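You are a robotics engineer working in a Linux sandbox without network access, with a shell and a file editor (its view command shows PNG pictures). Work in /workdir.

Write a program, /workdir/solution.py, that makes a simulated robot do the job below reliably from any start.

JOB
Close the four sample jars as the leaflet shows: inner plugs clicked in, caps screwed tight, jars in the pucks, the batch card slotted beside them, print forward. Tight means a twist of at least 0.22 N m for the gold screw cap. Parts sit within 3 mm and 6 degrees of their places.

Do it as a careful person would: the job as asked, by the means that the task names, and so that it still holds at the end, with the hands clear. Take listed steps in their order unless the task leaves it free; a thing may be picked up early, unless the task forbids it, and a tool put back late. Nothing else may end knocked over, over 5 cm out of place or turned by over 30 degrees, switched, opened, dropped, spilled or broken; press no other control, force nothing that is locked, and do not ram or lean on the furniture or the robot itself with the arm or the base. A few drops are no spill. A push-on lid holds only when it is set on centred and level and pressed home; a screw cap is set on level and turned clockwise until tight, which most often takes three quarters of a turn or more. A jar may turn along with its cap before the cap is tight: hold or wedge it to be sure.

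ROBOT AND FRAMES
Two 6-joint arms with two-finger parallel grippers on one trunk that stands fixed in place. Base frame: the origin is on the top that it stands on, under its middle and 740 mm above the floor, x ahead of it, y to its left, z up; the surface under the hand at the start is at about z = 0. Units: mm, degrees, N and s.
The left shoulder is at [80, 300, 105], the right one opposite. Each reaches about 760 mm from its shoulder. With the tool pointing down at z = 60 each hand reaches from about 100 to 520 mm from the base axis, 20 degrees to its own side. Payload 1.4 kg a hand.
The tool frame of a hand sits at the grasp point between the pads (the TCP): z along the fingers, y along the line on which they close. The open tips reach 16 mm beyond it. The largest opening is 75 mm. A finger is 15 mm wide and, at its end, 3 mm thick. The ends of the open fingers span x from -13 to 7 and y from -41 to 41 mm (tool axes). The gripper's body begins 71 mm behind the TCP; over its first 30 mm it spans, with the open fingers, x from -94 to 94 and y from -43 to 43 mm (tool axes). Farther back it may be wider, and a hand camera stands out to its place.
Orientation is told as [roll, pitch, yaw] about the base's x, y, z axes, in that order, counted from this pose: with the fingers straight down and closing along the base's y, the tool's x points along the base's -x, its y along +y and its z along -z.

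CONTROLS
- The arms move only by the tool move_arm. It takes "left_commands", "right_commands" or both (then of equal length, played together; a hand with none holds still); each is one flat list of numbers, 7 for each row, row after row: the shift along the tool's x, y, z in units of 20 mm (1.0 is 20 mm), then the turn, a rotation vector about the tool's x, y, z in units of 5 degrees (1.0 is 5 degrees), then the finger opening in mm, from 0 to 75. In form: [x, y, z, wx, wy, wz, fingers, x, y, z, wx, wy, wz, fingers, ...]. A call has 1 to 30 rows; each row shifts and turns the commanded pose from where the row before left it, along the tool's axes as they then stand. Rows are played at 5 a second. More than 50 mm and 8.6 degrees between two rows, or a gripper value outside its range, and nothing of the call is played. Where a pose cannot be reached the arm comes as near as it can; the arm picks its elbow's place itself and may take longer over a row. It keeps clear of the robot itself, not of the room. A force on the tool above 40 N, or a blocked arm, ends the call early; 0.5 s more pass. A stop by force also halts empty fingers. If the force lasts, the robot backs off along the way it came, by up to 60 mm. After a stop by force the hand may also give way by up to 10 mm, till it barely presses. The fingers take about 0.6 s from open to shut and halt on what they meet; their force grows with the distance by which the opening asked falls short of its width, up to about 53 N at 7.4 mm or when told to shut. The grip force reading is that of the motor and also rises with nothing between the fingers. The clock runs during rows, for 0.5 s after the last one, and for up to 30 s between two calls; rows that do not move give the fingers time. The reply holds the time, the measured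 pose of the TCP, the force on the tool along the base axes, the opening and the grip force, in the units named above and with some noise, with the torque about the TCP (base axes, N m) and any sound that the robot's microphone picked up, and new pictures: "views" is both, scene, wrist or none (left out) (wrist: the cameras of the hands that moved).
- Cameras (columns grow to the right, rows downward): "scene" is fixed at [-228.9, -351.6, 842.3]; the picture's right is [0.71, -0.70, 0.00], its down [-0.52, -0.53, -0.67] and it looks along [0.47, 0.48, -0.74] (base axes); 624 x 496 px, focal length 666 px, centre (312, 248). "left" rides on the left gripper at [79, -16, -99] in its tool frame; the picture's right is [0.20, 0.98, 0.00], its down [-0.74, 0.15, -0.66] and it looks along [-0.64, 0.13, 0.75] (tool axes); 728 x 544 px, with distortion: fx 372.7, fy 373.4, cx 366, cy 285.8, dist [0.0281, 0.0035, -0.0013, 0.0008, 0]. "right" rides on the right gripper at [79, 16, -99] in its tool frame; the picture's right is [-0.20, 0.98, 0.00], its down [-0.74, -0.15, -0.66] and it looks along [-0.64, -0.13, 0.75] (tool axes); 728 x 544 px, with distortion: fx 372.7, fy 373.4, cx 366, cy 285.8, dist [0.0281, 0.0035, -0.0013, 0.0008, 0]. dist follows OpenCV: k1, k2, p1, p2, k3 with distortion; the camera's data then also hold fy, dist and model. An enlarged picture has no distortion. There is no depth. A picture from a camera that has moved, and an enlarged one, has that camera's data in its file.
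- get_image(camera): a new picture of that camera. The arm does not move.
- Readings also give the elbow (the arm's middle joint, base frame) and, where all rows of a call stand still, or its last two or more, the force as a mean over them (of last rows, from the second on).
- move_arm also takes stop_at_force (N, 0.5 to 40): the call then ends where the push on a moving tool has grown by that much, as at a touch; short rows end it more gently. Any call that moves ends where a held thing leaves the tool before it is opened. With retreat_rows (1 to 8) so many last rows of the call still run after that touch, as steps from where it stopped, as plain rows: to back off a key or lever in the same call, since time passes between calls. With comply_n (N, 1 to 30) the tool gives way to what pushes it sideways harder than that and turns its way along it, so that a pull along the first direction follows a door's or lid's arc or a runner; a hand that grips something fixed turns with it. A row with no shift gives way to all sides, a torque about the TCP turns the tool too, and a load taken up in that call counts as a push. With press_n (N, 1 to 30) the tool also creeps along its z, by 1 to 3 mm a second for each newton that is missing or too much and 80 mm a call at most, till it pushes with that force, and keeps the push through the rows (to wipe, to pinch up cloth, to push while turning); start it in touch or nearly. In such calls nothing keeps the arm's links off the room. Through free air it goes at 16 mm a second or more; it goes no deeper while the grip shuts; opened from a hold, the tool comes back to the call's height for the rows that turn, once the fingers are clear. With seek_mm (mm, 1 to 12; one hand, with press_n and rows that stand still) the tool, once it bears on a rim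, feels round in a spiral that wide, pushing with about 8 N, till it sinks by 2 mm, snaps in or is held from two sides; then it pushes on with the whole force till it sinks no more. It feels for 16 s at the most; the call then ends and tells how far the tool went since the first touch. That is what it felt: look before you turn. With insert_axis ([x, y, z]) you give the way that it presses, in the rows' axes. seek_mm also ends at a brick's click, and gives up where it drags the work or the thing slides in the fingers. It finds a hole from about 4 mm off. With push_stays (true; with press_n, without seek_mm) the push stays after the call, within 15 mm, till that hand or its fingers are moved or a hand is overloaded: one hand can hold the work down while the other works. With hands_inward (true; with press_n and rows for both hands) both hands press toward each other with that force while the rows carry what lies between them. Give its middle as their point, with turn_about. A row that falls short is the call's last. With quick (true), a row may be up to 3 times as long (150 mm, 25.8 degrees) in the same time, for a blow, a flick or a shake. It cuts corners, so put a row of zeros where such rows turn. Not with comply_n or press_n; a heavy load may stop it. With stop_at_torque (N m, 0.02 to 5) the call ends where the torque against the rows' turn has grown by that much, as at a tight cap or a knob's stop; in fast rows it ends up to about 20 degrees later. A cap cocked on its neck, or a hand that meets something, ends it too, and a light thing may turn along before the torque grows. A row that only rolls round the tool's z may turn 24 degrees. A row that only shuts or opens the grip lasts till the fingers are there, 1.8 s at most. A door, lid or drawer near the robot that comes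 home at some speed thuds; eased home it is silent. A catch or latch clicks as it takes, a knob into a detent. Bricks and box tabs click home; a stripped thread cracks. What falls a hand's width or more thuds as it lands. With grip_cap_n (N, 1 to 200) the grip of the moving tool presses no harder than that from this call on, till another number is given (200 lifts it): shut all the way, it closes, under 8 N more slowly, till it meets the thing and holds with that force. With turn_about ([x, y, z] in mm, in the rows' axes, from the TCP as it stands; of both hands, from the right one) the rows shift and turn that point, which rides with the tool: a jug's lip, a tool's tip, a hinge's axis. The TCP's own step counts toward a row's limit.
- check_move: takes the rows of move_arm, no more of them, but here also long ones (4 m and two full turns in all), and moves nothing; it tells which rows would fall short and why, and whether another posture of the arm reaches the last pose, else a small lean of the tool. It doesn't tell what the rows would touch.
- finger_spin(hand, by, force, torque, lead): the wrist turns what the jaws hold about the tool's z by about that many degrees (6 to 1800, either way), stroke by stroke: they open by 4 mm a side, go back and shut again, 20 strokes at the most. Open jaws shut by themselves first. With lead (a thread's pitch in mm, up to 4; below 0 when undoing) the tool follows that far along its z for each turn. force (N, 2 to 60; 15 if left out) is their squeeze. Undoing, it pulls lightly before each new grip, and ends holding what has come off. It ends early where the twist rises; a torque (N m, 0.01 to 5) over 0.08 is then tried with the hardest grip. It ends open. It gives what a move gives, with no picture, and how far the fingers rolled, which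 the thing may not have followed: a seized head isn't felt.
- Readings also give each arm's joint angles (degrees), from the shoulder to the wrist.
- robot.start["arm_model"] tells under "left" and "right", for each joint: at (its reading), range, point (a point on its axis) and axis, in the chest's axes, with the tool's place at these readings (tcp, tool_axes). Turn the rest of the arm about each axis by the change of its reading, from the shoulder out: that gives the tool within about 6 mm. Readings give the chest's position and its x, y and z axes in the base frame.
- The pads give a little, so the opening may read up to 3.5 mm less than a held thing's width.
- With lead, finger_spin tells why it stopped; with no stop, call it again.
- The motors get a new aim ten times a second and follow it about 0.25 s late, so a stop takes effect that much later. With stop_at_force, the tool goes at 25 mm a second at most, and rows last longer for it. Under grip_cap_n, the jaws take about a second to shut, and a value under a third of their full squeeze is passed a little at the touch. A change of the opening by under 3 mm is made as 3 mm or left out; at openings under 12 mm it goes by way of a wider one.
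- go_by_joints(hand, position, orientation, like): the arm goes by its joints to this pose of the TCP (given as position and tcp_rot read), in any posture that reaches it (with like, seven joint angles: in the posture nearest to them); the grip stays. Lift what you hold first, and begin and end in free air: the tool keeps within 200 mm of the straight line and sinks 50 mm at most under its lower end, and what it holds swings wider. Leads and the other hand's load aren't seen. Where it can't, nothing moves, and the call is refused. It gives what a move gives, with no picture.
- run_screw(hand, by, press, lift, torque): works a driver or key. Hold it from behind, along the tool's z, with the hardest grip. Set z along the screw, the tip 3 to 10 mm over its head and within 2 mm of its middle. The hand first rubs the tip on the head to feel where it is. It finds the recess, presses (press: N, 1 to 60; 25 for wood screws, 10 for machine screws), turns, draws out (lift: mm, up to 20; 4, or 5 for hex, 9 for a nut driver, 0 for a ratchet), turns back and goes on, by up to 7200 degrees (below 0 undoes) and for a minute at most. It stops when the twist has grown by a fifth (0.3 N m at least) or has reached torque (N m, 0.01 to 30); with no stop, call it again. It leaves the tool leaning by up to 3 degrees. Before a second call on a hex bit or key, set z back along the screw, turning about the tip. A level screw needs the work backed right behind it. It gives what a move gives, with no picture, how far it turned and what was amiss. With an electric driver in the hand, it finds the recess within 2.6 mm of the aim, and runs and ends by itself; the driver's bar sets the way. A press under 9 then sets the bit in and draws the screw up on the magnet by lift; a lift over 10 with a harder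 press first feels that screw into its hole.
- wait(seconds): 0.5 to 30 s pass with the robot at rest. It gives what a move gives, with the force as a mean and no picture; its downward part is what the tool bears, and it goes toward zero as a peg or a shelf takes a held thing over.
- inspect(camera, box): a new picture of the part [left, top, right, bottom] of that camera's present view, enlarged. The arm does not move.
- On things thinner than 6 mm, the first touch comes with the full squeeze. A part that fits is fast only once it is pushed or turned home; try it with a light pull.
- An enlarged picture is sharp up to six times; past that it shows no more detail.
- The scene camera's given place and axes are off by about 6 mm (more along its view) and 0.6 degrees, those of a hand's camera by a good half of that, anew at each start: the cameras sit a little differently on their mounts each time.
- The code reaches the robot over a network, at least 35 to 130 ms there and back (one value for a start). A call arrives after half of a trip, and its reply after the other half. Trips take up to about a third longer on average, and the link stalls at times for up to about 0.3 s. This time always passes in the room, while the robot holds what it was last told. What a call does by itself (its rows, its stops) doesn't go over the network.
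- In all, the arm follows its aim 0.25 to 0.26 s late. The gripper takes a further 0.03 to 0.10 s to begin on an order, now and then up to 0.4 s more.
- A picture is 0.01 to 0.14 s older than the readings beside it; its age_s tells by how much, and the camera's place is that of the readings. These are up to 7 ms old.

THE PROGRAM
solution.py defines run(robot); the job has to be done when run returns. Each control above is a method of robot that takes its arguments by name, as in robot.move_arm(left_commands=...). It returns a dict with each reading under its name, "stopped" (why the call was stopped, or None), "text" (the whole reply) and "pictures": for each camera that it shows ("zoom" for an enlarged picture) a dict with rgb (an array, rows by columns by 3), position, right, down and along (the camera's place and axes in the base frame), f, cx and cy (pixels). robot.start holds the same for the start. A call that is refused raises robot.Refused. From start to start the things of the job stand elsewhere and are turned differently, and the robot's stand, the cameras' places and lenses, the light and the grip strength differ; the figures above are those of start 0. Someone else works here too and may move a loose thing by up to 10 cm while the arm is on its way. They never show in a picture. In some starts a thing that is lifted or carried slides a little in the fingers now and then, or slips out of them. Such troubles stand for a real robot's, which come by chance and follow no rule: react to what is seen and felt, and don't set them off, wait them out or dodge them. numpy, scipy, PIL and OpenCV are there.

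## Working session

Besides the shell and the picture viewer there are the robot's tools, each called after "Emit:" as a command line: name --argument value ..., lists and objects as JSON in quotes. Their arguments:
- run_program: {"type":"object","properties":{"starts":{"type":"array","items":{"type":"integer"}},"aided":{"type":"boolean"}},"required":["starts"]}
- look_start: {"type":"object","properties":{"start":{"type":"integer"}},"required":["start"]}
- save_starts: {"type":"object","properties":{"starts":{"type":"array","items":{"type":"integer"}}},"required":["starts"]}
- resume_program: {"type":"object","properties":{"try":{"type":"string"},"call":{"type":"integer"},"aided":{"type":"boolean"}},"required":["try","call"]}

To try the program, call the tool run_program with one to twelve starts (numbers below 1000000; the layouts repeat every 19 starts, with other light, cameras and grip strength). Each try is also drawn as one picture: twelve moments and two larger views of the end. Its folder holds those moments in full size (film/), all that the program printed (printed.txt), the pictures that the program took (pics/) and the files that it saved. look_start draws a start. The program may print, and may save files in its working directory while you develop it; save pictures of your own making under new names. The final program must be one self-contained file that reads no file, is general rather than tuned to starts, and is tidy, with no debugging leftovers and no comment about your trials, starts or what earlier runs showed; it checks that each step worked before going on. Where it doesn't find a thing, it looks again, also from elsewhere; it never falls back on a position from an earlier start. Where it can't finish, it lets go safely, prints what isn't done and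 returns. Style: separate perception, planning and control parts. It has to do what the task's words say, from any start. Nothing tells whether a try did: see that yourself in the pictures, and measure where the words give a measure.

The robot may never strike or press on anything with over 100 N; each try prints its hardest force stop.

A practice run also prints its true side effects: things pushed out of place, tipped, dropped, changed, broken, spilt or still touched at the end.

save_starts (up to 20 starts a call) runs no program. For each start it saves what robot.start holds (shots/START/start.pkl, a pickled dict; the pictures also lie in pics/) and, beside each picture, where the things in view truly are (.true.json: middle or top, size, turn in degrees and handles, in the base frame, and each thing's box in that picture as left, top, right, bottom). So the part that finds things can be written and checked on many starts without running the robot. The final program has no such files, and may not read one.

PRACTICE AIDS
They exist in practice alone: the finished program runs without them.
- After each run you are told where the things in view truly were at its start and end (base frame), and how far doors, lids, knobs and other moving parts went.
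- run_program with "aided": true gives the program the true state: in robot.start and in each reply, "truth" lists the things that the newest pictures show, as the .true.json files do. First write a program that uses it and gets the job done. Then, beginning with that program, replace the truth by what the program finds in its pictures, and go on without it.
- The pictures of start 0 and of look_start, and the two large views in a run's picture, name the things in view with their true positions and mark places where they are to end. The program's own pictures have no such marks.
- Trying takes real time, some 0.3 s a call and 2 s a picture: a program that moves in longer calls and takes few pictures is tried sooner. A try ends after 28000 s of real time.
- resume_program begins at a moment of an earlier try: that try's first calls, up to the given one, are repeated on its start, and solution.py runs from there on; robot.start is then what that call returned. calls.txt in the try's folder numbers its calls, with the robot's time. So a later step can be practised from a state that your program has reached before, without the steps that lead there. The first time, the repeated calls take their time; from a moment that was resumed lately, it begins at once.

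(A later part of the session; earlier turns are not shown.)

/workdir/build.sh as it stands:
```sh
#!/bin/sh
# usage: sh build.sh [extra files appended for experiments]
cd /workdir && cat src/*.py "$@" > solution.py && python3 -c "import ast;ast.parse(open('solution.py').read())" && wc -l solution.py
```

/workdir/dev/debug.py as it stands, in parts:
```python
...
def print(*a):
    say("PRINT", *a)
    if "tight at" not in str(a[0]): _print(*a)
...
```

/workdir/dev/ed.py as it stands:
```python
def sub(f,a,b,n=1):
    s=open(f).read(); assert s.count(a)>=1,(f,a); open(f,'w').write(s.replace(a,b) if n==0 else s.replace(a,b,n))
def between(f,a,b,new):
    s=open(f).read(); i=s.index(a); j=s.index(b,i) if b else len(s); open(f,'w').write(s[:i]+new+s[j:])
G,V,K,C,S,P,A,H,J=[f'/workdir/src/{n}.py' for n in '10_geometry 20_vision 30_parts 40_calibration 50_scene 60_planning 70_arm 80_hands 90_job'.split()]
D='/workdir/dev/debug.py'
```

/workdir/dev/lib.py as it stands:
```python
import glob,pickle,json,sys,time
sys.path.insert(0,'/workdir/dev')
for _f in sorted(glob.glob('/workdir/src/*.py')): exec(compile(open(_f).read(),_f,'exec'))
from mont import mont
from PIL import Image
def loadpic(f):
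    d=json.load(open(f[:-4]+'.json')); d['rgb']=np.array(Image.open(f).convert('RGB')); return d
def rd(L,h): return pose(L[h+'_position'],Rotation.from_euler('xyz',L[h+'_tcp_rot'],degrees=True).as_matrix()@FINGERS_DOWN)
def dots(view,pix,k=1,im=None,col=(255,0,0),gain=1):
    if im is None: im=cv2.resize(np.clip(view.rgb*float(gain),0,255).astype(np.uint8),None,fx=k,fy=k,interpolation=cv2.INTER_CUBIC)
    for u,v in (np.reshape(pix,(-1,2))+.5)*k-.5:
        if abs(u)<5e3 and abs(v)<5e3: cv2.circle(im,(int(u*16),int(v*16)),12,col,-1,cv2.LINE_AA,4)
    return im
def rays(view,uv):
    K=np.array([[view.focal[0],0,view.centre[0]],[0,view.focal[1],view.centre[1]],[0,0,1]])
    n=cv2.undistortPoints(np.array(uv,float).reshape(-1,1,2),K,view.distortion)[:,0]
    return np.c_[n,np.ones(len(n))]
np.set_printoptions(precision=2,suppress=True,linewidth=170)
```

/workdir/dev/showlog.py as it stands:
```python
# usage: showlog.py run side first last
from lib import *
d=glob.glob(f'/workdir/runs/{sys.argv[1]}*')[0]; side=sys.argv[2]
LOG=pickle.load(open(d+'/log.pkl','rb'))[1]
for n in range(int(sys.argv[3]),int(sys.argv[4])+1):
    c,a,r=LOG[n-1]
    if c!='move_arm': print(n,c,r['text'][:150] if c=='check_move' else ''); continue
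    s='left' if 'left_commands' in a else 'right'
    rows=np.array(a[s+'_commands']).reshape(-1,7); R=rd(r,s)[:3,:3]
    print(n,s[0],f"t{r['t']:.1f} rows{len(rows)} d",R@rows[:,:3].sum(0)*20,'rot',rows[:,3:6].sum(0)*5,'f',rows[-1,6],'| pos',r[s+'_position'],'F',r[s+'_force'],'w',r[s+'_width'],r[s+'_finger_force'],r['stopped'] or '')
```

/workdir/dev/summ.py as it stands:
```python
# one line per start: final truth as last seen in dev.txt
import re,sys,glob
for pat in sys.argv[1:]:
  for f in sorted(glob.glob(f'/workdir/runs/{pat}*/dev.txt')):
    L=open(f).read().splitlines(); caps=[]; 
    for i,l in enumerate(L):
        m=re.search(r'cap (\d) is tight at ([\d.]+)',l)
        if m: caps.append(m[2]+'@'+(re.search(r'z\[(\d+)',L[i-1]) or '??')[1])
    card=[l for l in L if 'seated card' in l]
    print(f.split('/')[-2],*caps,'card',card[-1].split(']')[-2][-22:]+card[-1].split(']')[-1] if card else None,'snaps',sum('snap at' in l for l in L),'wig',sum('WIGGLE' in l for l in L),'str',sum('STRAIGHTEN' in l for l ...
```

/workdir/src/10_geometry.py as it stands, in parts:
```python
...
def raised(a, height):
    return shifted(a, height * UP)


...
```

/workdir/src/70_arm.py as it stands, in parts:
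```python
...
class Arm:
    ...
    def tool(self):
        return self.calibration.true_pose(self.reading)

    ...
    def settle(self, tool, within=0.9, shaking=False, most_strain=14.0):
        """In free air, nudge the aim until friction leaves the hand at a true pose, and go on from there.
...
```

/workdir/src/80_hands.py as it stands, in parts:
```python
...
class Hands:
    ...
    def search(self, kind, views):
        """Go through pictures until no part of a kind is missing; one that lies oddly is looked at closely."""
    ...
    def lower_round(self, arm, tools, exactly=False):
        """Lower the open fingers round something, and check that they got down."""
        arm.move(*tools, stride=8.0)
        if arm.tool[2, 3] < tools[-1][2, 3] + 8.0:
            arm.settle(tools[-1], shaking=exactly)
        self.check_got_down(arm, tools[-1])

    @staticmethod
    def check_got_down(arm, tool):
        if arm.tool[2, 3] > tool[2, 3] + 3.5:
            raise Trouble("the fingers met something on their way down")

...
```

Emit:
run_program --starts '[230,231,232,233,234,235,236,237,238,239,240,241]' --aided true

```text
start 230: the program ran to its end; ended at 1109 s after 688 calls; force stops 0; side effects: none; picture: runs/061_start230/film.png
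truly, at the start (base frame, mm): sample jar middle [216.0, 106.0, 21.0], turned -51.0 degrees; sample jar middle [311.0, 50.0, 21.0], turned 144.0 degrees; sample jar middle [167.0, -12.0, 21.0], turned 117.0 degrees; batch card middle [516.0, -274.0, 47.0], turned -67.0 degrees; white inner plug middle [197.0, 266.0, 24.0], turned -90.0 degrees; gold screw cap middle [132.0, -141.0, 11.0], turned 79.0 degrees; white inner plug middle [197.0, 200.0, 24.0], turned -90.0 degrees; gold screw cap middle [165.0, -323.0, 11.0], turned -157.0 degrees; white inner plug middle [263.0, 266.0, 24.0], turned -90.0 degrees; gold screw cap middle [315.0, -196.0, 11.0], turned -86.0 degrees; white inner plug middle [263.0, 200.0, 24.0], turned -90.0 degrees; gold screw cap middle [214.0, -207.0, 11.0], turned -88.0 degrees; card stand middle [516.0, -274.0, 14.0], turned -67.0 degrees; plug board middle [230.0, 233.0, 10.0], turned -90.0 degrees; leaflet middle [632.0, 48.0, 133.0], turned -81.0 degrees; red tote middle [700.0, 520.0, 45.0], turned -86.0 degrees
truly, at the end (base frame, mm): sample jar middle [421.0, 82.0, 51.0], turned 154.0 degrees; sample jar middle [419.0, -87.0, 51.0], turned 5.0 degrees; sample jar middle [421.0, 166.0, 51.0], turned -12.0 degrees; sample jar middle [420.0, -3.0, 51.0], turned -118.0 degrees; batch card middle [420.0, -172.0, 47.0], turned -90.0 degrees; white inner plug middle [419.0, -87.0, 70.0], turned 69.0 degrees; gold screw cap middle [421.0, 82.0, 68.0], turned 73.0 degrees; white inner plug middle [420.0, -3.0, 70.0], turned 180.0 degrees; gold screw cap middle [419.0, -87.0, 68.0], turned -121.0 degrees; gold screw cap middle [421.0, 166.0, 68.0], turned -70.0 degrees; gold screw cap middle [420.0, -3.0, 68.0], turned -78.0 degrees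; plug board middle [230.0, 233.0, 10.0], turned -90.0 degrees; card stand middle [516.0, -274.0, 14.0], turned -67.0 degrees
the jar of puck 1: a jar was no longer where it had been seen
the plug of puck 3: the left arm lost the plug

start 231: the program ran to its end; ended at 1039 s after 697 calls; force stops 0; side effects: none; picture: runs/061_start231/film.png
truly, at the start (base frame, mm): sample jar middle [204.0, 78.0, 21.0], turned -122.0 degrees; sample jar middle [308.0, 48.0, 21.0], turned -64.0 degrees; sample jar middle [178.0, -29.0, 21.0], turned 123.0 degrees; sample jar middle [273.0, -57.0, 21.0], turned -34.0 degrees; batch card middle [426.0, -315.0, 47.0], turned -83.0 degrees; white inner plug middle [271.0, 302.0, 24.0], turned -121.0 degrees; gold screw cap middle [229.0, -149.0, 11.0], turned 49.0 degrees; white inner plug middle [237.0, 246.0, 24.0], turned -121.0 degrees; gold screw cap middle [161.0, -254.0, 11.0], turned -75.0 degrees; white inner plug middle [327.0, 268.0, 24.0], turned -121.0 degrees; gold screw cap middle [319.0, -149.0, 11.0], turned -81.0 degrees; white inner plug middle [293.0, 212.0, 24.0], turned -121.0 degrees; gold screw cap middle [294.0, -266.0, 11.0], turned -129.0 degrees; card stand middle [426.0, -315.0, 14.0], turned -83.0 degrees; plug board middle [282.0, 257.0, 10.0], turned -121.0 degrees; leaflet middle [640.0, -58.0, 133.0], turned -105.0 degrees
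truly, at the end (base frame, mm): sample jar middle [419.0, 167.0, 51.0], turned 96.0 degrees; sample jar middle [420.0, -85.0, 51.0], turned 154.0 degrees; sample jar middle [420.0, 83.0, 51.0], turned -2.0 degrees; sample jar middle [419.0, -2.0, 51.0], turned 172.0 degrees; batch card middle [420.0, -171.0, 47.0], turned -90.0 degrees; gold screw cap middle [419.0, 167.0, 68.0], turned 41.0 degrees; white inner plug middle [420.0, -85.0, 70.0], turned 148.0 degrees; gold screw cap middle [420.0, -85.0, 68.0], turned -49.0 degrees; white inner plug middle [419.0, -2.0, 70.0], turned 56.0 degrees; gold screw cap middle [420.0, 83.0, 68.0], turned -81.0 degrees; gold screw cap middle [419.0, -2.0, 68.0], turned -126.0 degrees; plug board middle [282.0, 257.0, 10.0], turned -121.0 degrees; card stand middle [426.0, -315.0, 14.0], turned -83.0 degrees
the jar of puck 3: a jar was no longer where it had been seen
the plug of puck 4: the left arm lost the plug

start 232: the program ran to its end; ended at 1124 s after 727 calls; force stops 0; side effects: none; picture: runs/061_start232/film.png
truly, at the start (base frame, mm): sample jar middle [255.0, -38.0, 21.0], turned -21.0 degrees; sample jar middle [337.0, 15.0, 21.0], turned 82.0 degrees; sample jar middle [219.0, 68.0, 21.0], turned 94.0 degrees; sample jar middle [342.0, -109.0, 21.0], turned -12.0 degrees; batch card middle [475.0, -299.0, 47.0], turned -67.0 degrees; white inner plug middle [231.0, 263.0, 24.0], turned -97.0 degrees; gold screw cap middle [181.0, -172.0, 11.0], turned 94.0 degrees; white inner plug middle [222.0, 198.0, 24.0], turned -97.0 degrees; gold screw cap middle [197.0, -296.0, 11.0], turned -152.0 degrees; white inner plug middle [296.0, 255.0, 24.0], turned -97.0 degrees;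 gold screw cap middle [296.0, -205.0, 11.0], turned -89.0 degrees; white inner plug middle [288.0, 190.0, 24.0], turned -97.0 degrees; gold screw cap middle [372.0, -314.0, 11.0], turned -20.0 degrees; card stand middle [475.0, -299.0, 14.0], turned -67.0 degrees; plug board middle [259.0, 226.0, 10.0], turned -97.0 degrees; leaflet middle [625.0, 128.0, 133.0], turned -72.0 degrees
truly, at the end (base frame, mm): sample jar middle [419.0, 83.0, 51.0], turned -139.0 degrees; sample jar middle [420.0, -85.0, 51.0], turned -21.0 degrees; sample jar middle [419.0, 167.0, 51.0], turned -47.0 degrees; sample jar middle [420.0, -2.0, 51.0], turned -111.0 degrees; batch card middle [420.0, -172.0, 47.0], turned -90.0 degrees; white inner plug middle [420.0, -85.0, 70.0], turned 6.0 degrees; gold screw cap middle [420.0, -2.0, 68.0], turned 88.0 degrees; white inner plug middle [420.0, -2.0, 70.0], turned 74.0 degrees; gold screw cap middle [420.0, -85.0, 68.0], turned -134.0 degrees; gold screw cap middle [419.0, 167.0, 68.0], turned -72.0 degrees; gold screw cap middle [419.0, 83.0, 68.0], turned 3.0 degrees; plug board middle [259.0, 226.0, 10.0], turned -97.0 degrees; card stand middle [475.0, -299.0, 14.0], turned -67.0 degrees
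the jar of puck 2: the left arm lost the jar
the plug of puck 4: the left arm lost the plug

start 233: the program ran to its end; ended at 928 s after 646 calls; force stops 0; side effects: none; picture: runs/061_start233/film.png
truly, at the start (base frame, mm): sample jar middle [201.0, 360.0, 21.0], turned -113.0 degrees; sample jar middle [342.0, 305.0, 21.0], turned 46.0 degrees; sample jar middle [224.0, 206.0, 21.0], turned -101.0 degrees; sample jar middle [301.0, 146.0, 21.0], turned 1.0 degrees; batch card middle [500.0, -28.0, 47.0], turned -115.0 degrees; white inner plug middle [224.0, 517.0, 24.0], turned -82.0 degrees; gold screw cap middle [216.0, 55.0, 11.0], turned 166.0 degrees; white inner plug middle [234.0, 452.0, 24.0], turned -82.0 degrees; gold screw cap middle [222.0, -83.0, 11.0], turned -132.0 degrees; white inner plug middle [290.0, 526.0, 24.0], turned -82.0 degrees; gold screw cap middle [330.0, 38.0, 11.0], turned -89.0 degrees; white inner plug middle [299.0, 461.0, 24.0], turned -82.0 degrees; gold screw cap middle [314.0, -104.0, 11.0], turned 172.0 degrees; leaflet middle [659.0, 280.0, 133.0], turned -110.0 degrees; plug board middle [262.0, 489.0, 10.0], turned -82.0 degrees; card stand middle [500.0, -28.0, 14.0], turned -115.0 degrees
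truly, at the end (base frame, mm): sample jar middle [421.0, 249.0, 51.0], turned -21.0 degrees; sample jar middle [421.0, 164.0, 51.0], turned -159.0 degrees; sample jar middle [420.0, 417.0, 51.0], turned 176.0 degrees; sample jar middle [420.0, 332.0, 51.0], turned -88.0 degrees; batch card middle [420.0, 77.0, 47.0], turned -90.0 degrees; gold screw cap middle [420.0, 417.0, 68.0], turned -146.0 degrees; gold screw cap middle [421.0, 249.0, 68.0], turned -116.0 degrees; gold screw cap middle [420.0, 332.0, 68.0], turned -98.0 degrees; gold screw cap middle [421.0, 164.0, 68.0], turned -179.0 degrees; plug board middle [262.0, 489.0, 10.0], turned -82.0 degrees
the jar of puck 1: a jar was no longer where it had been seen

start 234: the program ran to its end; ended at 968 s after 663 calls; force stops 0; side effects: none; picture: runs/061_start234/film.png
truly, at the start (base frame, mm): sample jar middle [197.0, 430.0, 21.0], turned -33.0 degrees; sample jar middle [347.0, 325.0, 21.0], turned 60.0 degrees; sample jar middle [167.0, 280.0, 21.0], turned -165.0 degrees; sample jar middle [302.0, 211.0, 21.0], turned -10.0 degrees; batch card middle [429.0, -45.0, 47.0], turned -80.0 degrees; white inner plug middle [297.0, 617.0, 24.0], turned -110.0 degrees; white inner plug middle [275.0, 554.0, 24.0], turned -110.0 degrees; white inner plug middle [360.0, 594.0, 24.0], turned -110.0 degrees; gold screw cap middle [229.0, 133.0, 11.0], turned -86.0 degrees; white inner plug middle [337.0, 532.0, 24.0], turned -110.0 degrees; gold screw cap middle [312.0, 20.0, 11.0], turned -120.0 degrees; leaflet middle [640.0, 380.0, 133.0], turned -96.0 degrees; card stand middle [429.0, -45.0, 14.0], turned -80.0 degrees; plug board middle [316.0, 575.0, 10.0], turned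 -110.0 degrees
truly, at the end (base frame, mm): sample jar middle [419.0, 382.0, 51.0], turned 178.0 degrees; sample jar middle [420.0, 299.0, 51.0], turned -49.0 degrees; sample jar middle [421.0, 214.0, 51.0], turned -35.0 degrees; sample jar middle [419.0, 466.0, 51.0], turned -84.0 degrees; batch card middle [420.0, 129.0, 47.0], turned -90.0 degrees; gold screw cap middle [421.0, 214.0, 68.0], turned 21.0 degrees; gold screw cap middle [419.0, 382.0, 68.0], turned -67.0 degrees; gold screw cap middle [419.0, 466.0, 68.0], turned -48.0 degrees; gold screw cap middle [420.0, 299.0, 68.0], turned -86.0 degrees; plug board middle [316.0, 575.0, 10.0], turned -110.0 degrees; leaflet middle [640.0, 380.0, 133.0], turned -96.0 degrees
the jar of puck 4: the left arm lost the jar

start 235: the program ran to its end; ended at 926 s after 643 calls; force stops 0; side effects: none; picture: runs/061_start235/film.png
truly, at the start (base frame, mm): sample jar middle [259.0, 249.0, 21.0], turned -90.0 degrees; sample jar middle [338.0, 312.0, 21.0], turned -58.0 degrees; sample jar middle [207.0, 338.0, 21.0], turned 15.0 degrees; sample jar middle [333.0, 142.0, 21.0], turned -53.0 degrees; batch card middle [437.0, -64.0, 47.0], turned -100.0 degrees; white inner plug middle [249.0, 530.0, 24.0], turned -88.0 degrees; gold screw cap middle [106.0, 86.0, 11.0], turned -99.0 degrees; white inner plug middle [252.0, 464.0, 24.0], turned -88.0 degrees; gold screw cap middle [203.0, 49.0, 11.0], turned -43.0 degrees; white inner plug middle [315.0, 532.0, 24.0], turned -88.0 degrees; gold screw cap middle [310.0, 51.0, 11.0], turned -90.0 degrees; white inner plug middle [317.0, 466.0, 24.0], turned -88.0 degrees; gold screw cap middle [266.0, -69.0, 11.0], turned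 102.0 degrees; plug board middle [283.0, 498.0, 10.0], turned -88.0 degrees; card stand middle [437.0, -64.0, 14.0], turned -100.0 degrees; leaflet middle [661.0, 231.0, 133.0], turned -84.0 degrees
truly, at the end (base frame, mm): sample jar middle [420.0, 333.0, 51.0], turned 83.0 degrees; sample jar middle [419.0, 416.0, 51.0], turned -159.0 degrees; sample jar middle [419.0, 165.0, 51.0], turned 132.0 degrees; sample jar middle [421.0, 248.0, 51.0], turned 108.0 degrees; batch card middle [420.0, 78.0, 47.0], turned -90.0 degrees; gold screw cap middle [420.0, 333.0, 68.0], turned -88.0 degrees; gold screw cap middle [419.0, 416.0, 68.0], turned 8.0 degrees; gold screw cap middle [421.0, 248.0, 68.0], turned -96.0 degrees; gold screw cap middle [419.0, 165.0, 68.0], turned 115.0 degrees; plug board middle [283.0, 498.0, 10.0], turned -88.0 degrees

start 236: the program ran to its end; ended at 1084 s after 668 calls; force stops 0; side effects: none; picture: runs/061_start236/film.png
truly, at the start (base frame, mm): sample jar middle [121.0, 81.0, 21.0], turned -60.0 degrees; sample jar middle [240.0, 110.0, 21.0], turned -93.0 degrees; sample jar middle [112.0, -8.0, 21.0], turned -103.0 degrees; sample jar middle [226.0, -71.0, 21.0], turned 3.0 degrees; batch card middle [384.0, -273.0, 47.0], turned -69.0 degrees; white inner plug middle [200.0, 343.0, 24.0], turned -103.0 degrees; gold screw cap middle [75.0, -136.0, 11.0], turned -92.0 degrees; white inner plug middle [185.0, 279.0, 24.0], turned -103.0 degrees; gold screw cap middle [151.0, -327.0, 11.0], turned 88.0 degrees; white inner plug middle [264.0, 329.0, 24.0], turned -103.0 degrees; gold screw cap middle [228.0, -165.0, 11.0], turned -88.0 degrees; white inner plug middle [250.0, 264.0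, 24.0], turned -103.0 degrees; gold screw cap middle [237.0, -312.0, 11.0], turned 169.0 degrees; card stand middle [384.0, -273.0, 14.0], turned -69.0 degrees; plug board middle [225.0, 304.0, 10.0], turned -103.0 degrees; leaflet middle [570.0, 114.0, 133.0], turned -82.0 degrees
truly, at the end (base frame, mm): sample jar middle [371.0, 216.0, 51.0], turned -179.0 degrees; sample jar middle [371.0, 132.0, 51.0], turned 106.0 degrees; sample jar middle [370.0, -35.0, 51.0], turned 135.0 degrees; sample jar middle [369.0, 48.0, 51.0], turned -133.0 degrees; gold screw cap middle [369.0, 48.0, 68.0], turned -137.0 degrees; white inner plug middle [370.0, -35.0, 70.0], turned 36.0 degrees; gold screw cap middle [371.0, 216.0, 68.0], turned -61.0 degrees; gold screw cap middle [371.0, 132.0, 68.0], turned -131.0 degrees; plug board middle [225.0, 304.0, 10.0], turned -103.0 degrees; card stand middle [384.0, -273.0, 14.0], turned -69.0 degrees

start 237: the program ran to its end; ended at 927 s after 631 calls; force stops 0; side effects: none; picture: runs/061_start237/film.png
truly, at the start (base frame, mm): sample jar middle [220.0, 300.0, 21.0], turned -97.0 degrees; sample jar middle [327.0, 321.0, 21.0], turned 91.0 degrees; sample jar middle [125.0, 178.0, 21.0], turned 175.0 degrees; sample jar middle [231.0, 213.0, 21.0], turned 2.0 degrees; batch card middle [454.0, -53.0, 47.0], turned -55.0 degrees; white inner plug middle [263.0, 553.0, 24.0], turned -101.0 degrees; gold screw cap middle [174.0, 66.0, 11.0], turned -86.0 degrees; white inner plug middle [251.0, 489.0, 24.0], turned -101.0 degrees; gold screw cap middle [95.0, 42.0, 11.0], turned 0.0 degrees; white inner plug middle [328.0, 541.0, 24.0], turned -101.0 degrees; gold screw cap middle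 [301.0, 87.0, 11.0], turned -153.0 degrees; white inner plug middle [315.0, 476.0, 24.0], turned -101.0 degrees; gold screw cap middle [214.0, -87.0, 11.0], turned 60.0 degrees; leaflet middle [647.0, 343.0, 133.0], turned -74.0 degrees; plug board middle [289.0, 515.0, 10.0], turned -101.0 degrees; card stand middle [454.0, -53.0, 14.0], turned -55.0 degrees
truly, at the end (base frame, mm): sample jar middle [420.0, 249.0, 51.0], turned 34.0 degrees; sample jar middle [419.0, 416.0, 51.0], turned -12.0 degrees; sample jar middle [420.0, 164.0, 51.0], turned 11.0 degrees; batch card middle [420.0, 78.0, 47.0], turned -90.0 degrees; gold screw cap middle [419.0, 416.0, 68.0], turned -32.0 degrees; gold screw cap middle [420.0, 164.0, 68.0], turned 80.0 degrees; gold screw cap middle [420.0, 333.0, 68.0], turned -163.0 degrees; gold screw cap middle [420.0, 249.0, 68.0], turned 79.0 degrees; plug board middle [289.0, 515.0, 10.0], turned -101.0 degrees

start 238: the program ran to its end; ended at 1000 s after 681 calls; force stops 0; side effects: none; picture: runs/061_start238/film.png
truly, at the start (base frame, mm): sample jar middle [191.0, 123.0, 21.0], turned 95.0 degrees; sample jar middle [273.0, 122.0, 21.0], turned 90.0 degrees; sample jar middle [152.0, 19.0, 21.0], turned 18.0 degrees; sample jar middle [328.0, 0.0, 21.0], turned 158.0 degrees; batch card middle [434.0, -208.0, 47.0], turned -64.0 degrees; white inner plug middle [259.0, 414.0, 24.0], turned -106.0 degrees; gold screw cap middle [187.0, -81.0, 11.0], turned -13.0 degrees; white inner plug middle [241.0, 351.0, 24.0], turned -106.0 degrees; gold screw cap middle [190.0, -241.0, 11.0], turned -179.0 degrees; white inner plug middle [322.0, 396.0, 24.0], turned -106.0 degrees; gold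 screw cap middle [288.0, -92.0, 11.0], turned -89.0 degrees; white inner plug middle [304.0, 333.0, 24.0], turned -106.0 degrees; gold screw cap middle [320.0, -239.0, 11.0], turned -46.0 degrees; card stand middle [434.0, -208.0, 14.0], turned -64.0 degrees; plug board middle [282.0, 374.0, 10.0], turned -106.0 degrees; leaflet middle [636.0, 56.0, 133.0], turned -83.0 degrees
truly, at the end (base frame, mm): sample jar middle [420.0, 98.0, 51.0], turned -47.0 degrees; sample jar middle [420.0, 267.0, 51.0], turned -68.0 degrees; sample jar middle [420.0, 183.0, 51.0], turned -125.0 degrees; sample jar middle [421.0, 14.0, 51.0], turned -26.0 degrees; batch card middle [420.0, -73.0, 47.0], turned -90.0 degrees; gold screw cap middle [420.0, 267.0, 68.0], turned 25.0 degrees; gold screw cap middle [421.0, 14.0, 68.0], turned -151.0 degrees; gold screw cap middle [420.0, 183.0, 68.0], turned -90.0 degrees; gold screw cap middle [420.0, 98.0, 68.0], turned -28.0 degrees; plug board middle [282.0, 374.0, 10.0], turned -106.0 degrees; card stand middle [434.0, -208.0, 14.0], turned -64.0 degrees
the cap of puck 3: a cap was no longer where it had been seen

start 239: the program ran to its end; ended at 1017 s after 685 calls; force stops 0; side effects: none; picture: runs/061_start239/film.png
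truly, at the start (base frame, mm): sample jar middle [216.0, 39.0, 21.0], turned -74.0 degrees; sample jar middle [209.0, -69.0, 21.0], turned -154.0 degrees; sample jar middle [307.0, -28.0, 21.0], turned 45.0 degrees; batch card middle [453.0, -309.0, 47.0], turned -126.0 degrees; white inner plug middle [268.0, 308.0, 24.0], turned -92.0 degrees; gold screw cap middle [251.0, -208.0, 11.0], turned 78.0 degrees; white inner plug middle [266.0, 242.0, 24.0], turned -92.0 degrees; gold screw cap middle [249.0, -378.0, 11.0], turned -13.0 degrees; white inner plug middle [334.0, 306.0, 24.0], turned -92.0 degrees; gold screw cap middle [313.0, -110.0, 11.0], turned -93.0 degrees; white inner plug middle [332.0, 240.0, 24.0], turned -92.0 degrees; gold screw cap middle [348.0, -290.0, 11.0], turned 20.0 degrees; card stand middle [453.0, -309.0, 14.0], turned -126.0 degrees; plug board middle [300.0, 274.0, 10.0], turned -92.0 degrees; leaflet middle [668.0, -60.0, 133.0], turned -88.0 degrees; red tote middle [700.0, 520.0, 45.0], turned -86.0 degrees
truly, at the end (base frame, mm): sample jar middle [420.0, 167.0, 51.0], turned 146.0 degrees; sample jar middle [419.0, -86.0, 51.0], turned 50.0 degrees; sample jar middle [421.0, 82.0, 51.0], turned 80.0 degrees; sample jar middle [421.0, -2.0, 51.0], turned -95.0 degrees; batch card middle [420.0, -172.0, 47.0], turned -90.0 degrees; gold screw cap middle [421.0, -2.0, 68.0], turned 81.0 degrees; gold screw cap middle [419.0, -86.0, 68.0], turned 41.0 degrees; white inner plug middle [419.0, -86.0, 70.0], turned 67.0 degrees; gold screw cap middle [420.0, 167.0, 68.0], turned -84.0 degrees; gold screw cap middle [421.0, 82.0, 68.0], turned 36.0 degrees; plug board middle [300.0, 274.0, 10.0], turned -92.0 degrees;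 card stand middle [453.0, -309.0, 14.0], turned -126.0 degrees

start 240: the program ran to its end; ended at 986 s after 668 calls; force stops 0; side effects: none; picture: runs/061_start240/film.png
truly, at the start (base frame, mm): sample jar middle [305.0, 202.0, 21.0], turned -97.0 degrees; sample jar middle [325.0, 110.0, 21.0], turned -38.0 degrees; sample jar middle [170.0, 30.0, 21.0], turned 72.0 degrees; sample jar middle [285.0, 5.0, 21.0], turned 19.0 degrees; batch card middle [537.0, -208.0, 47.0], turned -75.0 degrees; white inner plug middle [193.0, 363.0, 24.0], turned -74.0 degrees; gold screw cap middle [119.0, -160.0, 11.0], turned -34.0 degrees; white inner plug middle [210.0, 300.0, 24.0], turned -74.0 degrees; gold screw cap middle [234.0, -152.0, 11.0], turned -103.0 degrees; white inner plug middle [256.0, 381.0, 24.0], turned -74.0 degrees; gold screw cap middle [328.0, -131.0, 11.0], turned -89.0 degrees; white inner plug middle [274.0, 317.0, 24.0], turned -74.0 degrees; gold screw cap middle [339.0, -244.0, 11.0], turned 64.0 degrees; card stand middle [537.0, -208.0, 14.0], turned -75.0 degrees; plug board middle [233.0, 340.0, 10.0], turned -74.0 degrees; leaflet middle [642.0, 168.0, 133.0], turned -97.0 degrees
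truly, at the end (base frame, mm): sample jar middle [420.0, 266.0, 51.0], turned 89.0 degrees; sample jar middle [421.0, 182.0, 51.0], turned 163.0 degrees; sample jar middle [419.0, 99.0, 51.0], turned -62.0 degrees; sample jar middle [420.0, 14.0, 51.0], turned -129.0 degrees; batch card middle [420.0, -72.0, 47.0], turned -90.0 degrees; gold screw cap middle [420.0, 14.0, 68.0], turned -64.0 degrees; gold screw cap middle [420.0, 266.0, 68.0], turned -68.0 degrees; gold screw cap middle [421.0, 182.0, 68.0], turned -92.0 degrees; gold screw cap middle [419.0, 99.0, 68.0], turned 74.0 degrees; plug board middle [233.0, 340.0, 10.0], turned -74.0 degrees
the jar of puck 2: a jar was no longer where it had been seen

start 241: the program ran to its end; ended at 1034 s after 654 calls; force stops 0; side effects: none; picture: runs/061_start241/film.png
truly, at the start (base frame, mm): sample jar middle [295.0, 91.0, 21.0], turned -120.0 degrees; sample jar middle [303.0, 207.0, 21.0], turned -102.0 degrees; sample jar middle [119.0, 110.0, 21.0], turned 134.0 degrees; batch card middle [450.0, -233.0, 47.0], turned -112.0 degrees; white inner plug middle [276.0, 398.0, 24.0], turned -107.0 degrees; gold screw cap middle [182.0, -62.0, 11.0], turned 31.0 degrees; white inner plug middle [257.0, 335.0, 24.0], turned -107.0 degrees; gold screw cap middle [126.0, -173.0, 11.0], turned -26.0 degrees; white inner plug middle [339.0, 379.0, 24.0], turned -107.0 degrees; gold screw cap middle [276.0, -86.0, 11.0], turned -88.0 degrees; white inner plug middle [320.0, 316.0, 24.0], turned -107.0 degrees; gold screw cap middle [222.0, -180.0, 11.0], turned -98.0 degrees; card stand middle [450.0, -233.0, 14.0], turned -112.0 degrees; plug board middle [298.0, 357.0, 10.0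], turned -107.0 degrees; leaflet middle [649.0, 95.0, 133.0], turned -89.0 degrees
truly, at the end (base frame, mm): sample jar middle [419.0, 267.0, 51.0], turned 171.0 degrees; sample jar middle [420.0, 98.0, 51.0], turned -15.0 degrees; sample jar middle [420.0, 15.0, 51.0], turned -147.0 degrees; batch card middle [420.0, -72.0, 47.0], turned -90.0 degrees; gold screw cap middle [419.0, 267.0, 68.0], turned 70.0 degrees; gold screw cap middle [420.0, 15.0, 68.0], turned -36.0 degrees; gold screw cap middle [420.0, 98.0, 68.0], turned -88.0 degrees; plug board middle [298.0, 357.0, 10.0], turned -107.0 degrees; card stand middle [450.0, -233.0, 14.0], turned -112.0 degrees
the jar of puck 4: a jar was no longer where it had been seen
```

```bash
cd /workdir && python3 dev/summ.py 061; grep -h -B3 "lost the" runs/061_*/dev.txt | grep -v "stopped in row" | cut -c1-160; grep -h "stopped in row" runs/0{49,54,55,60,61}_*/dev.txt | cut -c1-120
```

```text
061_start230 0.31@58 0.31@58 0.43@58 0.42@58 card z[12.0, 82.0t0y-90 snaps 4 wig 0 str 0 rec 2
061_start231 0.31@58 0.40@58 0.37@58 0.35@58 card z[12.0, 82.0t0y-90 snaps 4 wig 1 str 0 rec 2
061_start232 0.34@58 0.35@58 0.41@58 0.38@58 card z[12.0, 82.0t0y-90 snaps 4 wig 0 str 0 rec 2
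061_start233 0.32@58 0.29@58 0.40@58 0.34@58 card z[12.0, 82.0t0y-90 snaps 4 wig 1 str 0 rec 1
061_start234 0.40@58 0.39@58 0.35@58 0.36@58 card z[12.0, 82.0t0y-90 snaps 4 wig 1 str 0 rec 1
061_start235 0.38@58 0.39@58 0.33@58 0.38@58 card z[12.0, 82.0t0y-90 snaps 4 wig 1 str 0 rec 0
061_start236 0.36@58 0.37@58 0.30@58 0.32@58 card z[12.0, 82.0t0y-90 snaps 4 wig 0 str 0 rec 0
061_start237 0.39@58 0.38@58 0.32@58 0.36@58 card z[12.0, 82.0t0y-90 snaps 4 wig 0 str 0 rec 0
061_start238 0.42@58 0.35@58 0.40@58 0.34@58 card z[12.0, 82.0t0y-90 snaps 4 wig 0 str 0 rec 1
061_start239 0.43@58 0.40@58 0.39@58 0.29@58 card z[12.0, 82.0t0y-90 snaps 4 wig 0 str 0 rec 0
061_start240 0.35@58 0.37@58 0.37@58 0.34@58 card z[12.0, 82.0t0y-90 snaps 4 wig 0 str 0 rec 1
061_start241 0.35@58 0.32@58 0.36@58 0.31@58 card z[12.0, 82.0t0y-90 snaps 4 wig 0 str 0 rec 1
[411 #266]   grip w 43.3 9.2
[411 #266]   tips at 3.7
[416 #269] PRINT the plug of puck 3: the left arm lost the plug
--
[441 #292]   grip w 42.9 14.2
[441 #292]   tips at 3.6
[448 #295] PRINT the plug of puck 4: the left arm lost the plug
--
[175 #96]   grip w 52.8 30.5
[175 #96]   tips at 14.4
[177 #97] PRINT the jar of puck 2: the left arm lost the jar
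--
[497 #309]   grip w 43.2 13.9
[497 #309]   tips at 2.8
[503 #312] PRINT the plug of puck 4: the left arm lost the plug
--
[181 #118]   grip w 52.5 30.0
[181 #118]   tips at 15.6
[183 #121] PRINT the jar of puck 4: the left arm lost the jar
[446 #293]    * stopped in row 19 (left hand): the held thing left the tool; the commanded pose is now the measured one
[437 #276]    * stopped in row 6 (left hand): the held thing left the tool; the commanded pose is now the measured one
[292 #181]    * stopped in row 9 (left hand): the held thing left the tool; the commanded pose is now the measured one
[895 #622]    * stopped in row 2 (left hand): the force on the tool passed its limit at 40 N (the readings are from afte
[895 #622] PRINT the cap of puck 4: the left arm stopped in row 2 (left hand): the force on the tool passed its limit at
[238 #131]    * stopped in row 8 (right hand): the held thing left the tool; the commanded pose is now the measured one
[389 #268]    * stopped in row 20 (left hand): the held thing left the tool; the commanded pose is now the measured one
[183 #92]    * stopped in row 4 (left hand): the held thing left the tool; the commanded pose is now the measured one
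[416 #269]    * stopped in row 5 (left hand): the held thing left the tool; the commanded pose is now the measured one
[448 #295]    * stopped in row 23 (left hand): the held thing left the tool; the commanded pose is now the measured one
[177 #97]    * stopped in row 4 (left hand): the held thing left the tool; the commanded pose is now the measured one
[503 #312]    * stopped in row 19 (left hand): the held thing left the tool; the commanded pose is now the measured one
[183 #121]    * stopped in row 1 (left hand): the held thing left the tool; the commanded pose is now the measured one
```

```bash
cd /workdir && cat > dev/tips2.py <<'EOF'
import glob,re,sys,numpy as np
out=[]
for r in sys.argv[1:]:
  for f in sorted(glob.glob(f'/workdir/runs/{r}_*/dev.txt')):
    L=open(f).read().splitlines()
    for i,l in enumerate(L):
        if 'tips at' in l and re.search(r'grip w 4[234]',L[i-1]) and 'confirm plug' in L[i-2]:
            tips=float(l.split()[-1]); w,F=map(float,L[i-1].split()[-2:]); dz=float(L[i-2].split('dz ')[1].split()[0])
            m=L[i+1]
            if 'held' in m and 'left the' not in m: h=[float(x) for x in m.split('[')[2].split(']')[0].split()]
            else: h=None
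            out.append((tips,w,F,dz,h,f.split('/')[-2]))
for lo,hi in ((0,2),(2,2.5),(2.5,3),(3,3.3),(3.3,3.55),(3.55,9)):
    s=[o for o in out if lo<=o[0]<hi]; H=np.array([o[4] for o in s if o[4]])
    print(lo,hi,len(s),'lost',sum(o[4] is None for o in s),'dz',H[:,2].mean().round(2),H[:,2].std().round(2),'tilt',np.hypot(H[:,3],H[:,4]).mean().round(2),'F',np.mean([o[2] for o in s]).round(1),np.std([o[2] for o in s]).round(1))
for o in sorted(out,key=lambda o:o[0]):
    if o[0]>3.45 or o[4] is None: print(o)
EOF
python3 dev/tips2.py 043 049 054 055 060 061; python3 dev/showlog.py 061_start230 left 256 270 | cut -c1-170;  python3 dev/showlog.py 061_start231 left 283 296 | cut -c1-170
```

```text
256 get_image 
257 l t401.8 rows4 d [  1.13  -0.57 -64.64] rot [-0.09  0.02  0.2 ] f 60.0 | pos [196.8, 183.7, 58.8] F [-0.4, 0.3, 0.6] w 59.7 0.0 
258 get_image 
259 l t403.4 rows1 d [-1.06 -0.61 -0.19] rot [ 0.37 -0.04 -0.05] f 60.0 | pos [195.8, 183.1, 58.3] F [1.2, -2.7, 0.9] w 59.7 0.1 
260 l t404.5 rows2 d [  0.07  -0.13 -10.14] rot [ 0.01  0.   -0.01] f 60.0 | pos [195.1, 183.2, 48.5] F [0.5, 0.2, 0.4] w 59.7 0.0 
261 l t405.5 rows2 d [0. 0. 0.] rot [0. 0. 0.] f 56.0 | pos [194.8, 183.6, 47.1] F [-0.9, -0.8, -0.6] w 56.6 0.1 
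262 l t406.4 rows1 d [ 0.   -0.6   0.67] rot [ 0.13 -0.1   0.05] f 56.0 | pos [195.2, 182.9, 47.2] F [-0.8, 0.6, 0.2] w 56.6 0.0 
263 l t407.4 rows2 d [0. 0. 0.] rot [0. 0. 0.] f 60.0 | pos [194.8, 183.2, 47.2] F [0.2, 1.1, -0.2] w 59.7 0.2 
264 l t408.4 rows1 d [ 0.   -0.38  0.61] rot [-0.04  0.03 -0.15] f 60.0 | pos [195.2, 182.2, 48.7] F [1.0, 0.2, -0.3] w 59.7 0.1 
265 l t409.4 rows2 d [0. 0. 0.] rot [0. 0. 0.] f 56.0 | pos [194.9, 182.2, 48.8] F [0.5, -0.6, -1.0] w 56.6 0.1 
266 l t411.4 rows2 d [0. 0. 0.] rot [0. 0. 0.] f 0.0 | pos [195.2, 182.3, 49.2] F [-0.5, 0.7, 0.7] w 43.3 9.2 
267 l t412.5 rows2 d [ 0.02  0.14 10.13] rot [ 0.    0.   -0.03] f 0.0 | pos [194.1, 182.6, 57.7] F [-0.7, 0.3, -0.7] w 43.3 8.7 
268 check_move every row is in reach
269 l t415.5 rows25 d [ 167.77 -235.24   60.04] rot [ -8.57  -0.65 -39.67] f 0.0 | pos [230.2, 155.7, 113.0] F [1.1, 0.3, 0.7] w 14.7 0.0 stopped in row 5 (left hand): th
270 l t416.7 rows2 d [0. 0. 0.] rot [0. 0. 0.] f 26.7 | pos [230.5, 156.0, 113.0] F [0.4, 0.2, 0.2] w 26.7 0.2 
283 r t422.6 rows12 d [ 32.3   27.39 127.92] rot [  2.27 -23.09  -0.84] f 0.0 | pos [424.4, -4.9, 100.5] F [1.7, 2.0, 0.5] w 0.0 4.7 
284 r t429.1 rows27 d [-498.3  -188.66   91.51] rot [18.83  9.56 82.59] f 0.0 | pos [253.8, -441.6, 169.4] F [4.0, -0.6, 1.5] w 0.0 5.1 
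285 check_move every row is in reach
286 l t434.5 rows23 d [   1.2  -200.96  -56.3 ] rot [  8.03 -17.17  28.13] f 60.0 | pos [230.9, 244.9, 116.2] F [-1.7, 0.3, -0.8] w 60.4 0.0 
287 get_image 
288 l t436.4 rows4 d [  0.28  -0.33 -64.98] rot [-0.17  0.04 -0.14] f 60.0 | pos [231.3, 244.5, 51.6] F [-0.2, 0.0, 0.5] w 60.4 0.1 
289 get_image 
290 l t437.9 rows2 d [ -0.14  -0.06 -10.12] rot [-0.  0.  0.] f 60.0 | pos [230.5, 244.5, 41.9] F [0.1, 0.6, 0.6] w 60.4 0.1 
291 l t439.0 rows2 d [0. 0. 0.] rot [0. 0. 0.] f 56.0 | pos [230.9, 244.4, 41.4] F [-0.1, -0.7, 0.2] w 57.4 0.0 
292 l t441.0 rows2 d [0. 0. 0.] rot [0. 0. 0.] f 0.0 | pos [231.6, 244.1, 41.7] F [1.0, 0.3, 1.4] w 42.9 14.2 
293 l t442.0 rows2 d [ 0.14  0.03 10.12] rot [ 0.01 -0.    0.  ] f 0.0 | pos [231.5, 245.1, 49.5] F [-0.1, -0.7, -0.8] w 42.9 14.4 
294 check_move every row is in reach
295 l t448.4 rows25 d [  -7.07 -387.89   70.14] rot [27.91 -1.64 57.76] f 0.0 | pos [421.2, -68.9, 116.7] F [5.4, -5.4, 2.3] w 13.7 0.1 stopped in row 23 (left hand): the
296 l t449.4 rows2 d [0. 0. 0.] rot [0. 0. 0.] f 25.7 | pos [419.5, -69.6, 117.9] F [0.4, 0.3, 0.1] w 25.6 0.1 Traceback (most recent call last):
  File "/workdir/dev/tips2.py", line 8, in <module>
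    tips=float(l.split()[-1]); w,F=map(float,L[i-1].split()[-2:]); dz=float(L[i-2].split('dz ')[1].split()[0])
                                                                            ~~~~~~~~~~~~~~~~~~~^^^
IndexError: list index out of range
```

```bash
cd /workdir && python3 dev/tips2.py 049 054 055 060 061
```

```text
Traceback (most recent call last):
  File "/workdir/dev/tips2.py", line 8, in <module>
    tips=float(l.split()[-1]); w,F=map(float,L[i-1].split()[-2:]); dz=float(L[i-2].split('dz ')[1].split()[0])
                                                                            ~~~~~~~~~~~~~~~~~~~^^^
IndexError: list index out of range
```

```bash
cd /workdir && sed -i "s/dz=float(L\[i-2\].split('dz ')\[1\].split()\[0\])/dz=float((L[i-2]+' dz nan').split('dz ')[1].split()[0])/" dev/tips2.py && python3 dev/tips2.py 043 049 054 055 060 061
```

```text
0 2 16 lost 0 dz 0.35 0.38 tilt 0.37 F 12.1 2.0
2 2.5 91 lost 1 dz 0.38 0.35 tilt 0.36 F 12.9 2.0
2.5 3 110 lost 3 dz 0.53 0.3 tilt 0.42 F 13.1 2.2
3 3.3 39 lost 0 dz 0.55 0.32 tilt 0.42 F 12.8 2.1
3.3 3.55 24 lost 0 dz 0.61 0.35 tilt 0.36 F 13.6 2.0
3.55 9 16 lost 3 dz 0.92 0.53 tilt 0.49 F 12.7 2.2
(2.1, 43.0, 14.9, nan, None, '049_start149')
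(2.5, 43.4, 9.7, nan, None, '049_start134')
(2.5, 43.2, 16.3, 0.5, None, '054_start205')
(2.8, 43.2, 13.9, 0.3, None, '061_start232')
(3.5, 43.3, 13.9, nan, [-0.0, 0.4, 0.5, 0.3, -0.3, -0.0], '043_start63')
(3.5, 43.2, 14.2, nan, [-0.2, 0.4, 0.4, 0.0, 0.1, 0.0], '043_start67')
(3.5, 42.9, 14.1, nan, [0.1, 0.1, 0.0, 0.0, -0.4, -0.0], '049_start65')
(3.5, 43.0, 13.3, 0.3, [1.5, -0.3, 1.3, -0.5, -0.1, -0.0], '060_start223')
(3.5, 43.2, 12.4, 0.0, [0.5, 0.2, 0.2, 0.0, -0.3, 0.0], '061_start232')
(3.5, 42.9, 14.0, 0.0, [-0.1, 0.1, 0.2, -0.2, -0.1, -0.0], '061_start238')
(3.6, 42.9, 14.7, nan, [0.5, 0.5, 0.4, 0.1, 0.1, 0.0], '043_start60')
(3.6, 43.3, 9.3, nan, [-0.0, -0.1, 0.3, 0.2, -0.3, 0.0], '043_start63')
(3.6, 43.3, 10.2, nan, [-0.0, 0.5, 1.0, 0.1, -0.1, 0.0], '043_start64')
(3.6, 43.2, 13.9, 0.5, [-0.4, -0.1, 0.9, 0.6, -0.2, 0.0], '054_start211')
(3.6, 43.3, 15.8, 0.2, [0.3, -0.9, -0.1, 0.0, -0.5, 0.0], '055_start216')
(3.6, 42.9, 14.2, 0.2, None, '061_start231')
(3.7, 43.1, 13.4, 0.5, [0.1, 0.2, 0.9, 0.5, -0.5, 0.0], '054_start204')
(3.7, 43.0, 11.9, 1.0, None, '060_start223')
(3.7, 43.3, 9.2, 0.3, None, '061_start230')
(3.7, 43.1, 13.6, 0.8, [1.7, -0.0, 0.8, 0.2, 0.2, 0.0], '061_start237')
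(3.9, 43.3, 13.3, 0.6, [0.0, -0.4, 0.7, 0.4, -0.6, 0.0], '055_start215')
(3.9, 43.0, 15.8, 0.7, [0.9, -0.8, 0.8, 0.2, -0.0, 0.0], '055_start59')
(4.0, 43.3, 10.1, nan, [1.4, -0.5, 1.8, 0.5, -0.3, 0.0], '049_start177')
(4.1, 42.9, 14.6, nan, [1.2, -0.4, 1.3, 0.1, -0.8, -0.0], '043_start65')
(4.1, 43.4, 13.5, 0.5, [0.5, -0.1, 1.7, 0.3, -0.3, 0.0], '061_start234')
(4.3, 43.2, 9.5, 0.4, [0.5, -0.0, 1.5, 0.7, -0.4, -0.0], '054_start211')
```

```bash
cd /workdir && python3 - <<'EOF'
import sys; sys.path.insert(0,'/workdir/dev')
from ed import *
sub(H,'''        """Lower the open fingers round something, and check that they got down."""
''','''        """Lower the open fingers round something, and check that they got down; `exactly` is for a thin rim."""
''')
sub(H,'''        self.check_got_down(arm, tools[-1])

''','''        self.check_got_down(arm, tools[-1])
        if exactly and arm.tool[2, 3] > tools[-1][2, 3] + 0.3:
            arm.settle(raised(tools[-1], -0.6), shaking=True)

''')
EOF
grep -n "def lower_round" -A11 src/80_hands.py; sh build.sh dev/debug.py; awk 'length>120' src/*.py; grep -n -B3 -A16 "lost the jar$" runs/061_start234/dev.txt | cut -c1-200;  python3 dev/showlog.py 061_start234 left 116 123 | cut -c1-170; python3 dev/showlog.py 061_start232 left 94 99 | cut -c1-170
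```

```text
141:    def lower_round(self, arm, tools, exactly=False):
142-        """Lower the open fingers round something, and check that they got down; `exactly` is for a thin rim."""
143-        arm.move(*tools, stride=8.0)
144-        if arm.tool[2, 3] < tools[-1][2, 3] + 8.0:
145-            arm.settle(tools[-1], shaking=exactly)
146-        self.check_got_down(arm, tools[-1])
147-        if exactly and arm.tool[2, 3] > tools[-1][2, 3] + 0.3:
148-            arm.settle(raised(tools[-1], -0.6), shaking=True)
149-
150-    @staticmethod
151-    def check_got_down(arm, tool):
152-        if arm.tool[2, 3] > tool[2, 3] + 3.5:
2465 solution.py
45-[181 #118]   grip w 52.5 30.0
46-[181 #118]   tips at 15.6
47-[183 #121]    * stopped in row 1 (left hand): the held thing left the tool; the commanded pose is now the measured one
48:[183 #121] PRINT the jar of puck 4: the left arm lost the jar
49-[183 #121]   RECOVER
50-[186 #123] searched jar missing 1  [0, 1, 2]
51-[189 #126]  strangers []
52-[194 #129]  strangers []
53-[198 #132]  strangers []
54-[202 #135]  strangers []
55-[207 #138]  strangers ['[172. 287.  20.]t0q0.70S T[169, 282]z[0.0, 41.0]t0y-164', '[172. 286.  20.]t8q0.66 T[169, 282]z[0.0, 41.0]t0y-164', '[172. 286.  19.]t8q0.64 T[169, 282]z[0.0, 41.0]t0y-164',
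56-[207 #138] searched jar missing 0 [172. 287.  20.]t0 [0, 1, 2]
57-[207 #139] PLAN left jar [172.2 287.1   0. ] -> [420.5 209.9  30. ] merit 9.7 lean -2 grip [-0.6  0.  33.3] heading 30 
58-[212 #141]   confirm jar True 0.83/121 R0.90/63 [172.1 286.6   0. ] moved [-0.2 -0.5  0. ] dz 0.4 T[169, 282]z[0.0, 41.0]t0y-164
59-[214 #143]   confirm jar True 0.92/129 r0.00/0 [172.2 286.1   0. ] moved [ 0.2 -0.5  0. ] dz 0.1 T[169, 282]z[0.0, 41.0]t0y-164
60-[220 #147]   grip w 52.5 29.0
61-[220 #147]   tips at 15.3
62-[226 #151]   held 0.94/126 [ 0.4  0.   0.3 -0.1  0.3  0. ] R0.96/149 w 52.5 at [420.2 210.5  77. ] t0 T[420, 215]z[56.0, 98.0]t1y114
63-[227 #153]   held 0.93/124 [-0.   0.   0.   0.1  0.   0. ] R0.97/111 w 52.5 at [419.1 210.2  65.7] t0 T[418, 214]z[45.0, 86.0]t1y114
64-[233 #158]   down [ 0.8  0.2  0.3  0.2 -0.  -0.3] [0.7, -0.3, 0.7]
116 l t177.4 rows1 d [-1.09  0.    0.09] rot [ 0.01  0.31 -0.03] f 75.0 | pos [168.5, 278.1, 68.9] F [-0.1, -0.5, 1.3] w 75.0 0.1 
117 l t178.8 rows4 d [ -0.02  -0.09 -31.24] rot [-0.01  0.02  0.  ] f 75.0 | pos [167.5, 278.0, 37.5] F [-0.1, -0.4, 1.7] w 75.0 0.1 
118 l t180.6 rows2 d [0. 0. 0.] rot [0. 0. 0.] f 0.0 | pos [166.8, 277.7, 36.7] F [-0.3, -1.2, 0.3] w 52.5 30.0 
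119 l t182.1 rows4 d [ 0.28  0.07 31.23] rot [ 0.01 -0.02  0.  ] f 0.0 | pos [166.3, 278.4, 65.8] F [0.1, -0.9, -1.1] w 53.0 0.0 
120 check_move every row is in reach
121 l t183.0 rows17 d [197.2  177.22  11.34] rot [-16.72   2.01 109.74] f 0.0 | pos [166.3, 278.2, 72.8] F [2.0, -0.1, -0.4] w 22.6 0.1 stopped in row 1 (left hand): the 
122 l t184.2 rows2 d [0. 0. 0.] rot [0. 0. 0.] f 34.6 | pos [166.4, 278.2, 72.8] F [0.7, 0.3, 0.2] w 34.7 0.1 
123 l t186.3 rows7 d [-3.86  0.05 54.89] rot [ 2.07 -4.1   0.65] f 34.6 | pos [166.2, 278.4, 126.6] F [-0.4, -1.2, -0.9] w 34.7 0.1 
94 l t171.9 rows1 d [ 0.39 -0.32 -0.32] rot [ 0.19  0.01 -0.02] f 75.0 | pos [256.2, -32.7, 35.6] F [-0.7, 0.7, -0.3] w 74.8 0.1 
95 l t172.7 rows1 d [ 0.23 -0.26  0.9 ] rot [ 0.03 -0.16 -0.02] f 75.0 | pos [256.5, -33.2, 36.5] F [-1.0, 1.2, -0.5] w 74.8 0.0 
96 l t174.7 rows2 d [0. 0. 0.] rot [0. 0. 0.] f 0.0 | pos [256.3, -32.7, 35.6] F [-0.9, 0.8, 0.1] w 52.8 30.5 
97 l t177.4 rows4 d [ 0.3   0.43 31.01] rot [-0.   -0.    0.01] f 0.0 | pos [258.6, -32.3, 66.3] F [-1.9, 3.3, -1.0] w 4.2 0.0 stopped in row 4 (left hand): the held thin
98 l t178.6 rows2 d [0. 0. 0.] rot [0. 0. 0.] f 16.2 | pos [258.4, -32.8, 66.6] F [-0.7, 0.7, -0.3] w 16.0 0.1 
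99 l t180.6 rows7 d [ 0.49  0.35 61.97] rot [ 0.02 -0.1   0.1 ] f 16.2 | pos [258.3, -31.9, 126.8] F [-0.3, 0.5, -0.4] w 16.0 0.2 
```

```bash
cd /workdir && grep -H "arm lost the" runs/*/printed.txt | grep -v "runs/05[0-3]_" | sed 's/printed.txt://' | cut -c1-120; ls -d runs/*_start* | wc -l
```

```text
runs/024_start8/the plug of puck 2: the left arm lost the plug
runs/028_start23/the jar of puck 3: the right arm lost the jar
runs/028_start23/the jar of puck 3: the right arm lost the jar
runs/038_start35/the jar of puck 1: the left arm lost the jar
runs/039_start43/the jar of puck 2: the left arm lost the jar
runs/039_start52/the plug of puck 1: the left arm lost the plug
runs/049_start134/the plug of puck 4: the left arm lost the plug
runs/049_start149/the plug of puck 4: the left arm lost the plug
runs/054_start205/the plug of puck 1: the left arm lost the plug
runs/055_start213/the jar of puck 3: the right arm lost the jar
runs/060_start223/the plug of puck 4: the left arm lost the plug
runs/060_start224/the jar of puck 2: the left arm lost the jar
runs/061_start230/the plug of puck 3: the left arm lost the plug
runs/061_start231/the plug of puck 4: the left arm lost the plug
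runs/061_start232/the jar of puck 2: the left arm lost the jar
runs/061_start232/the plug of puck 4: the left arm lost the plug
runs/061_start234/the jar of puck 4: the left arm lost the jar
187
```

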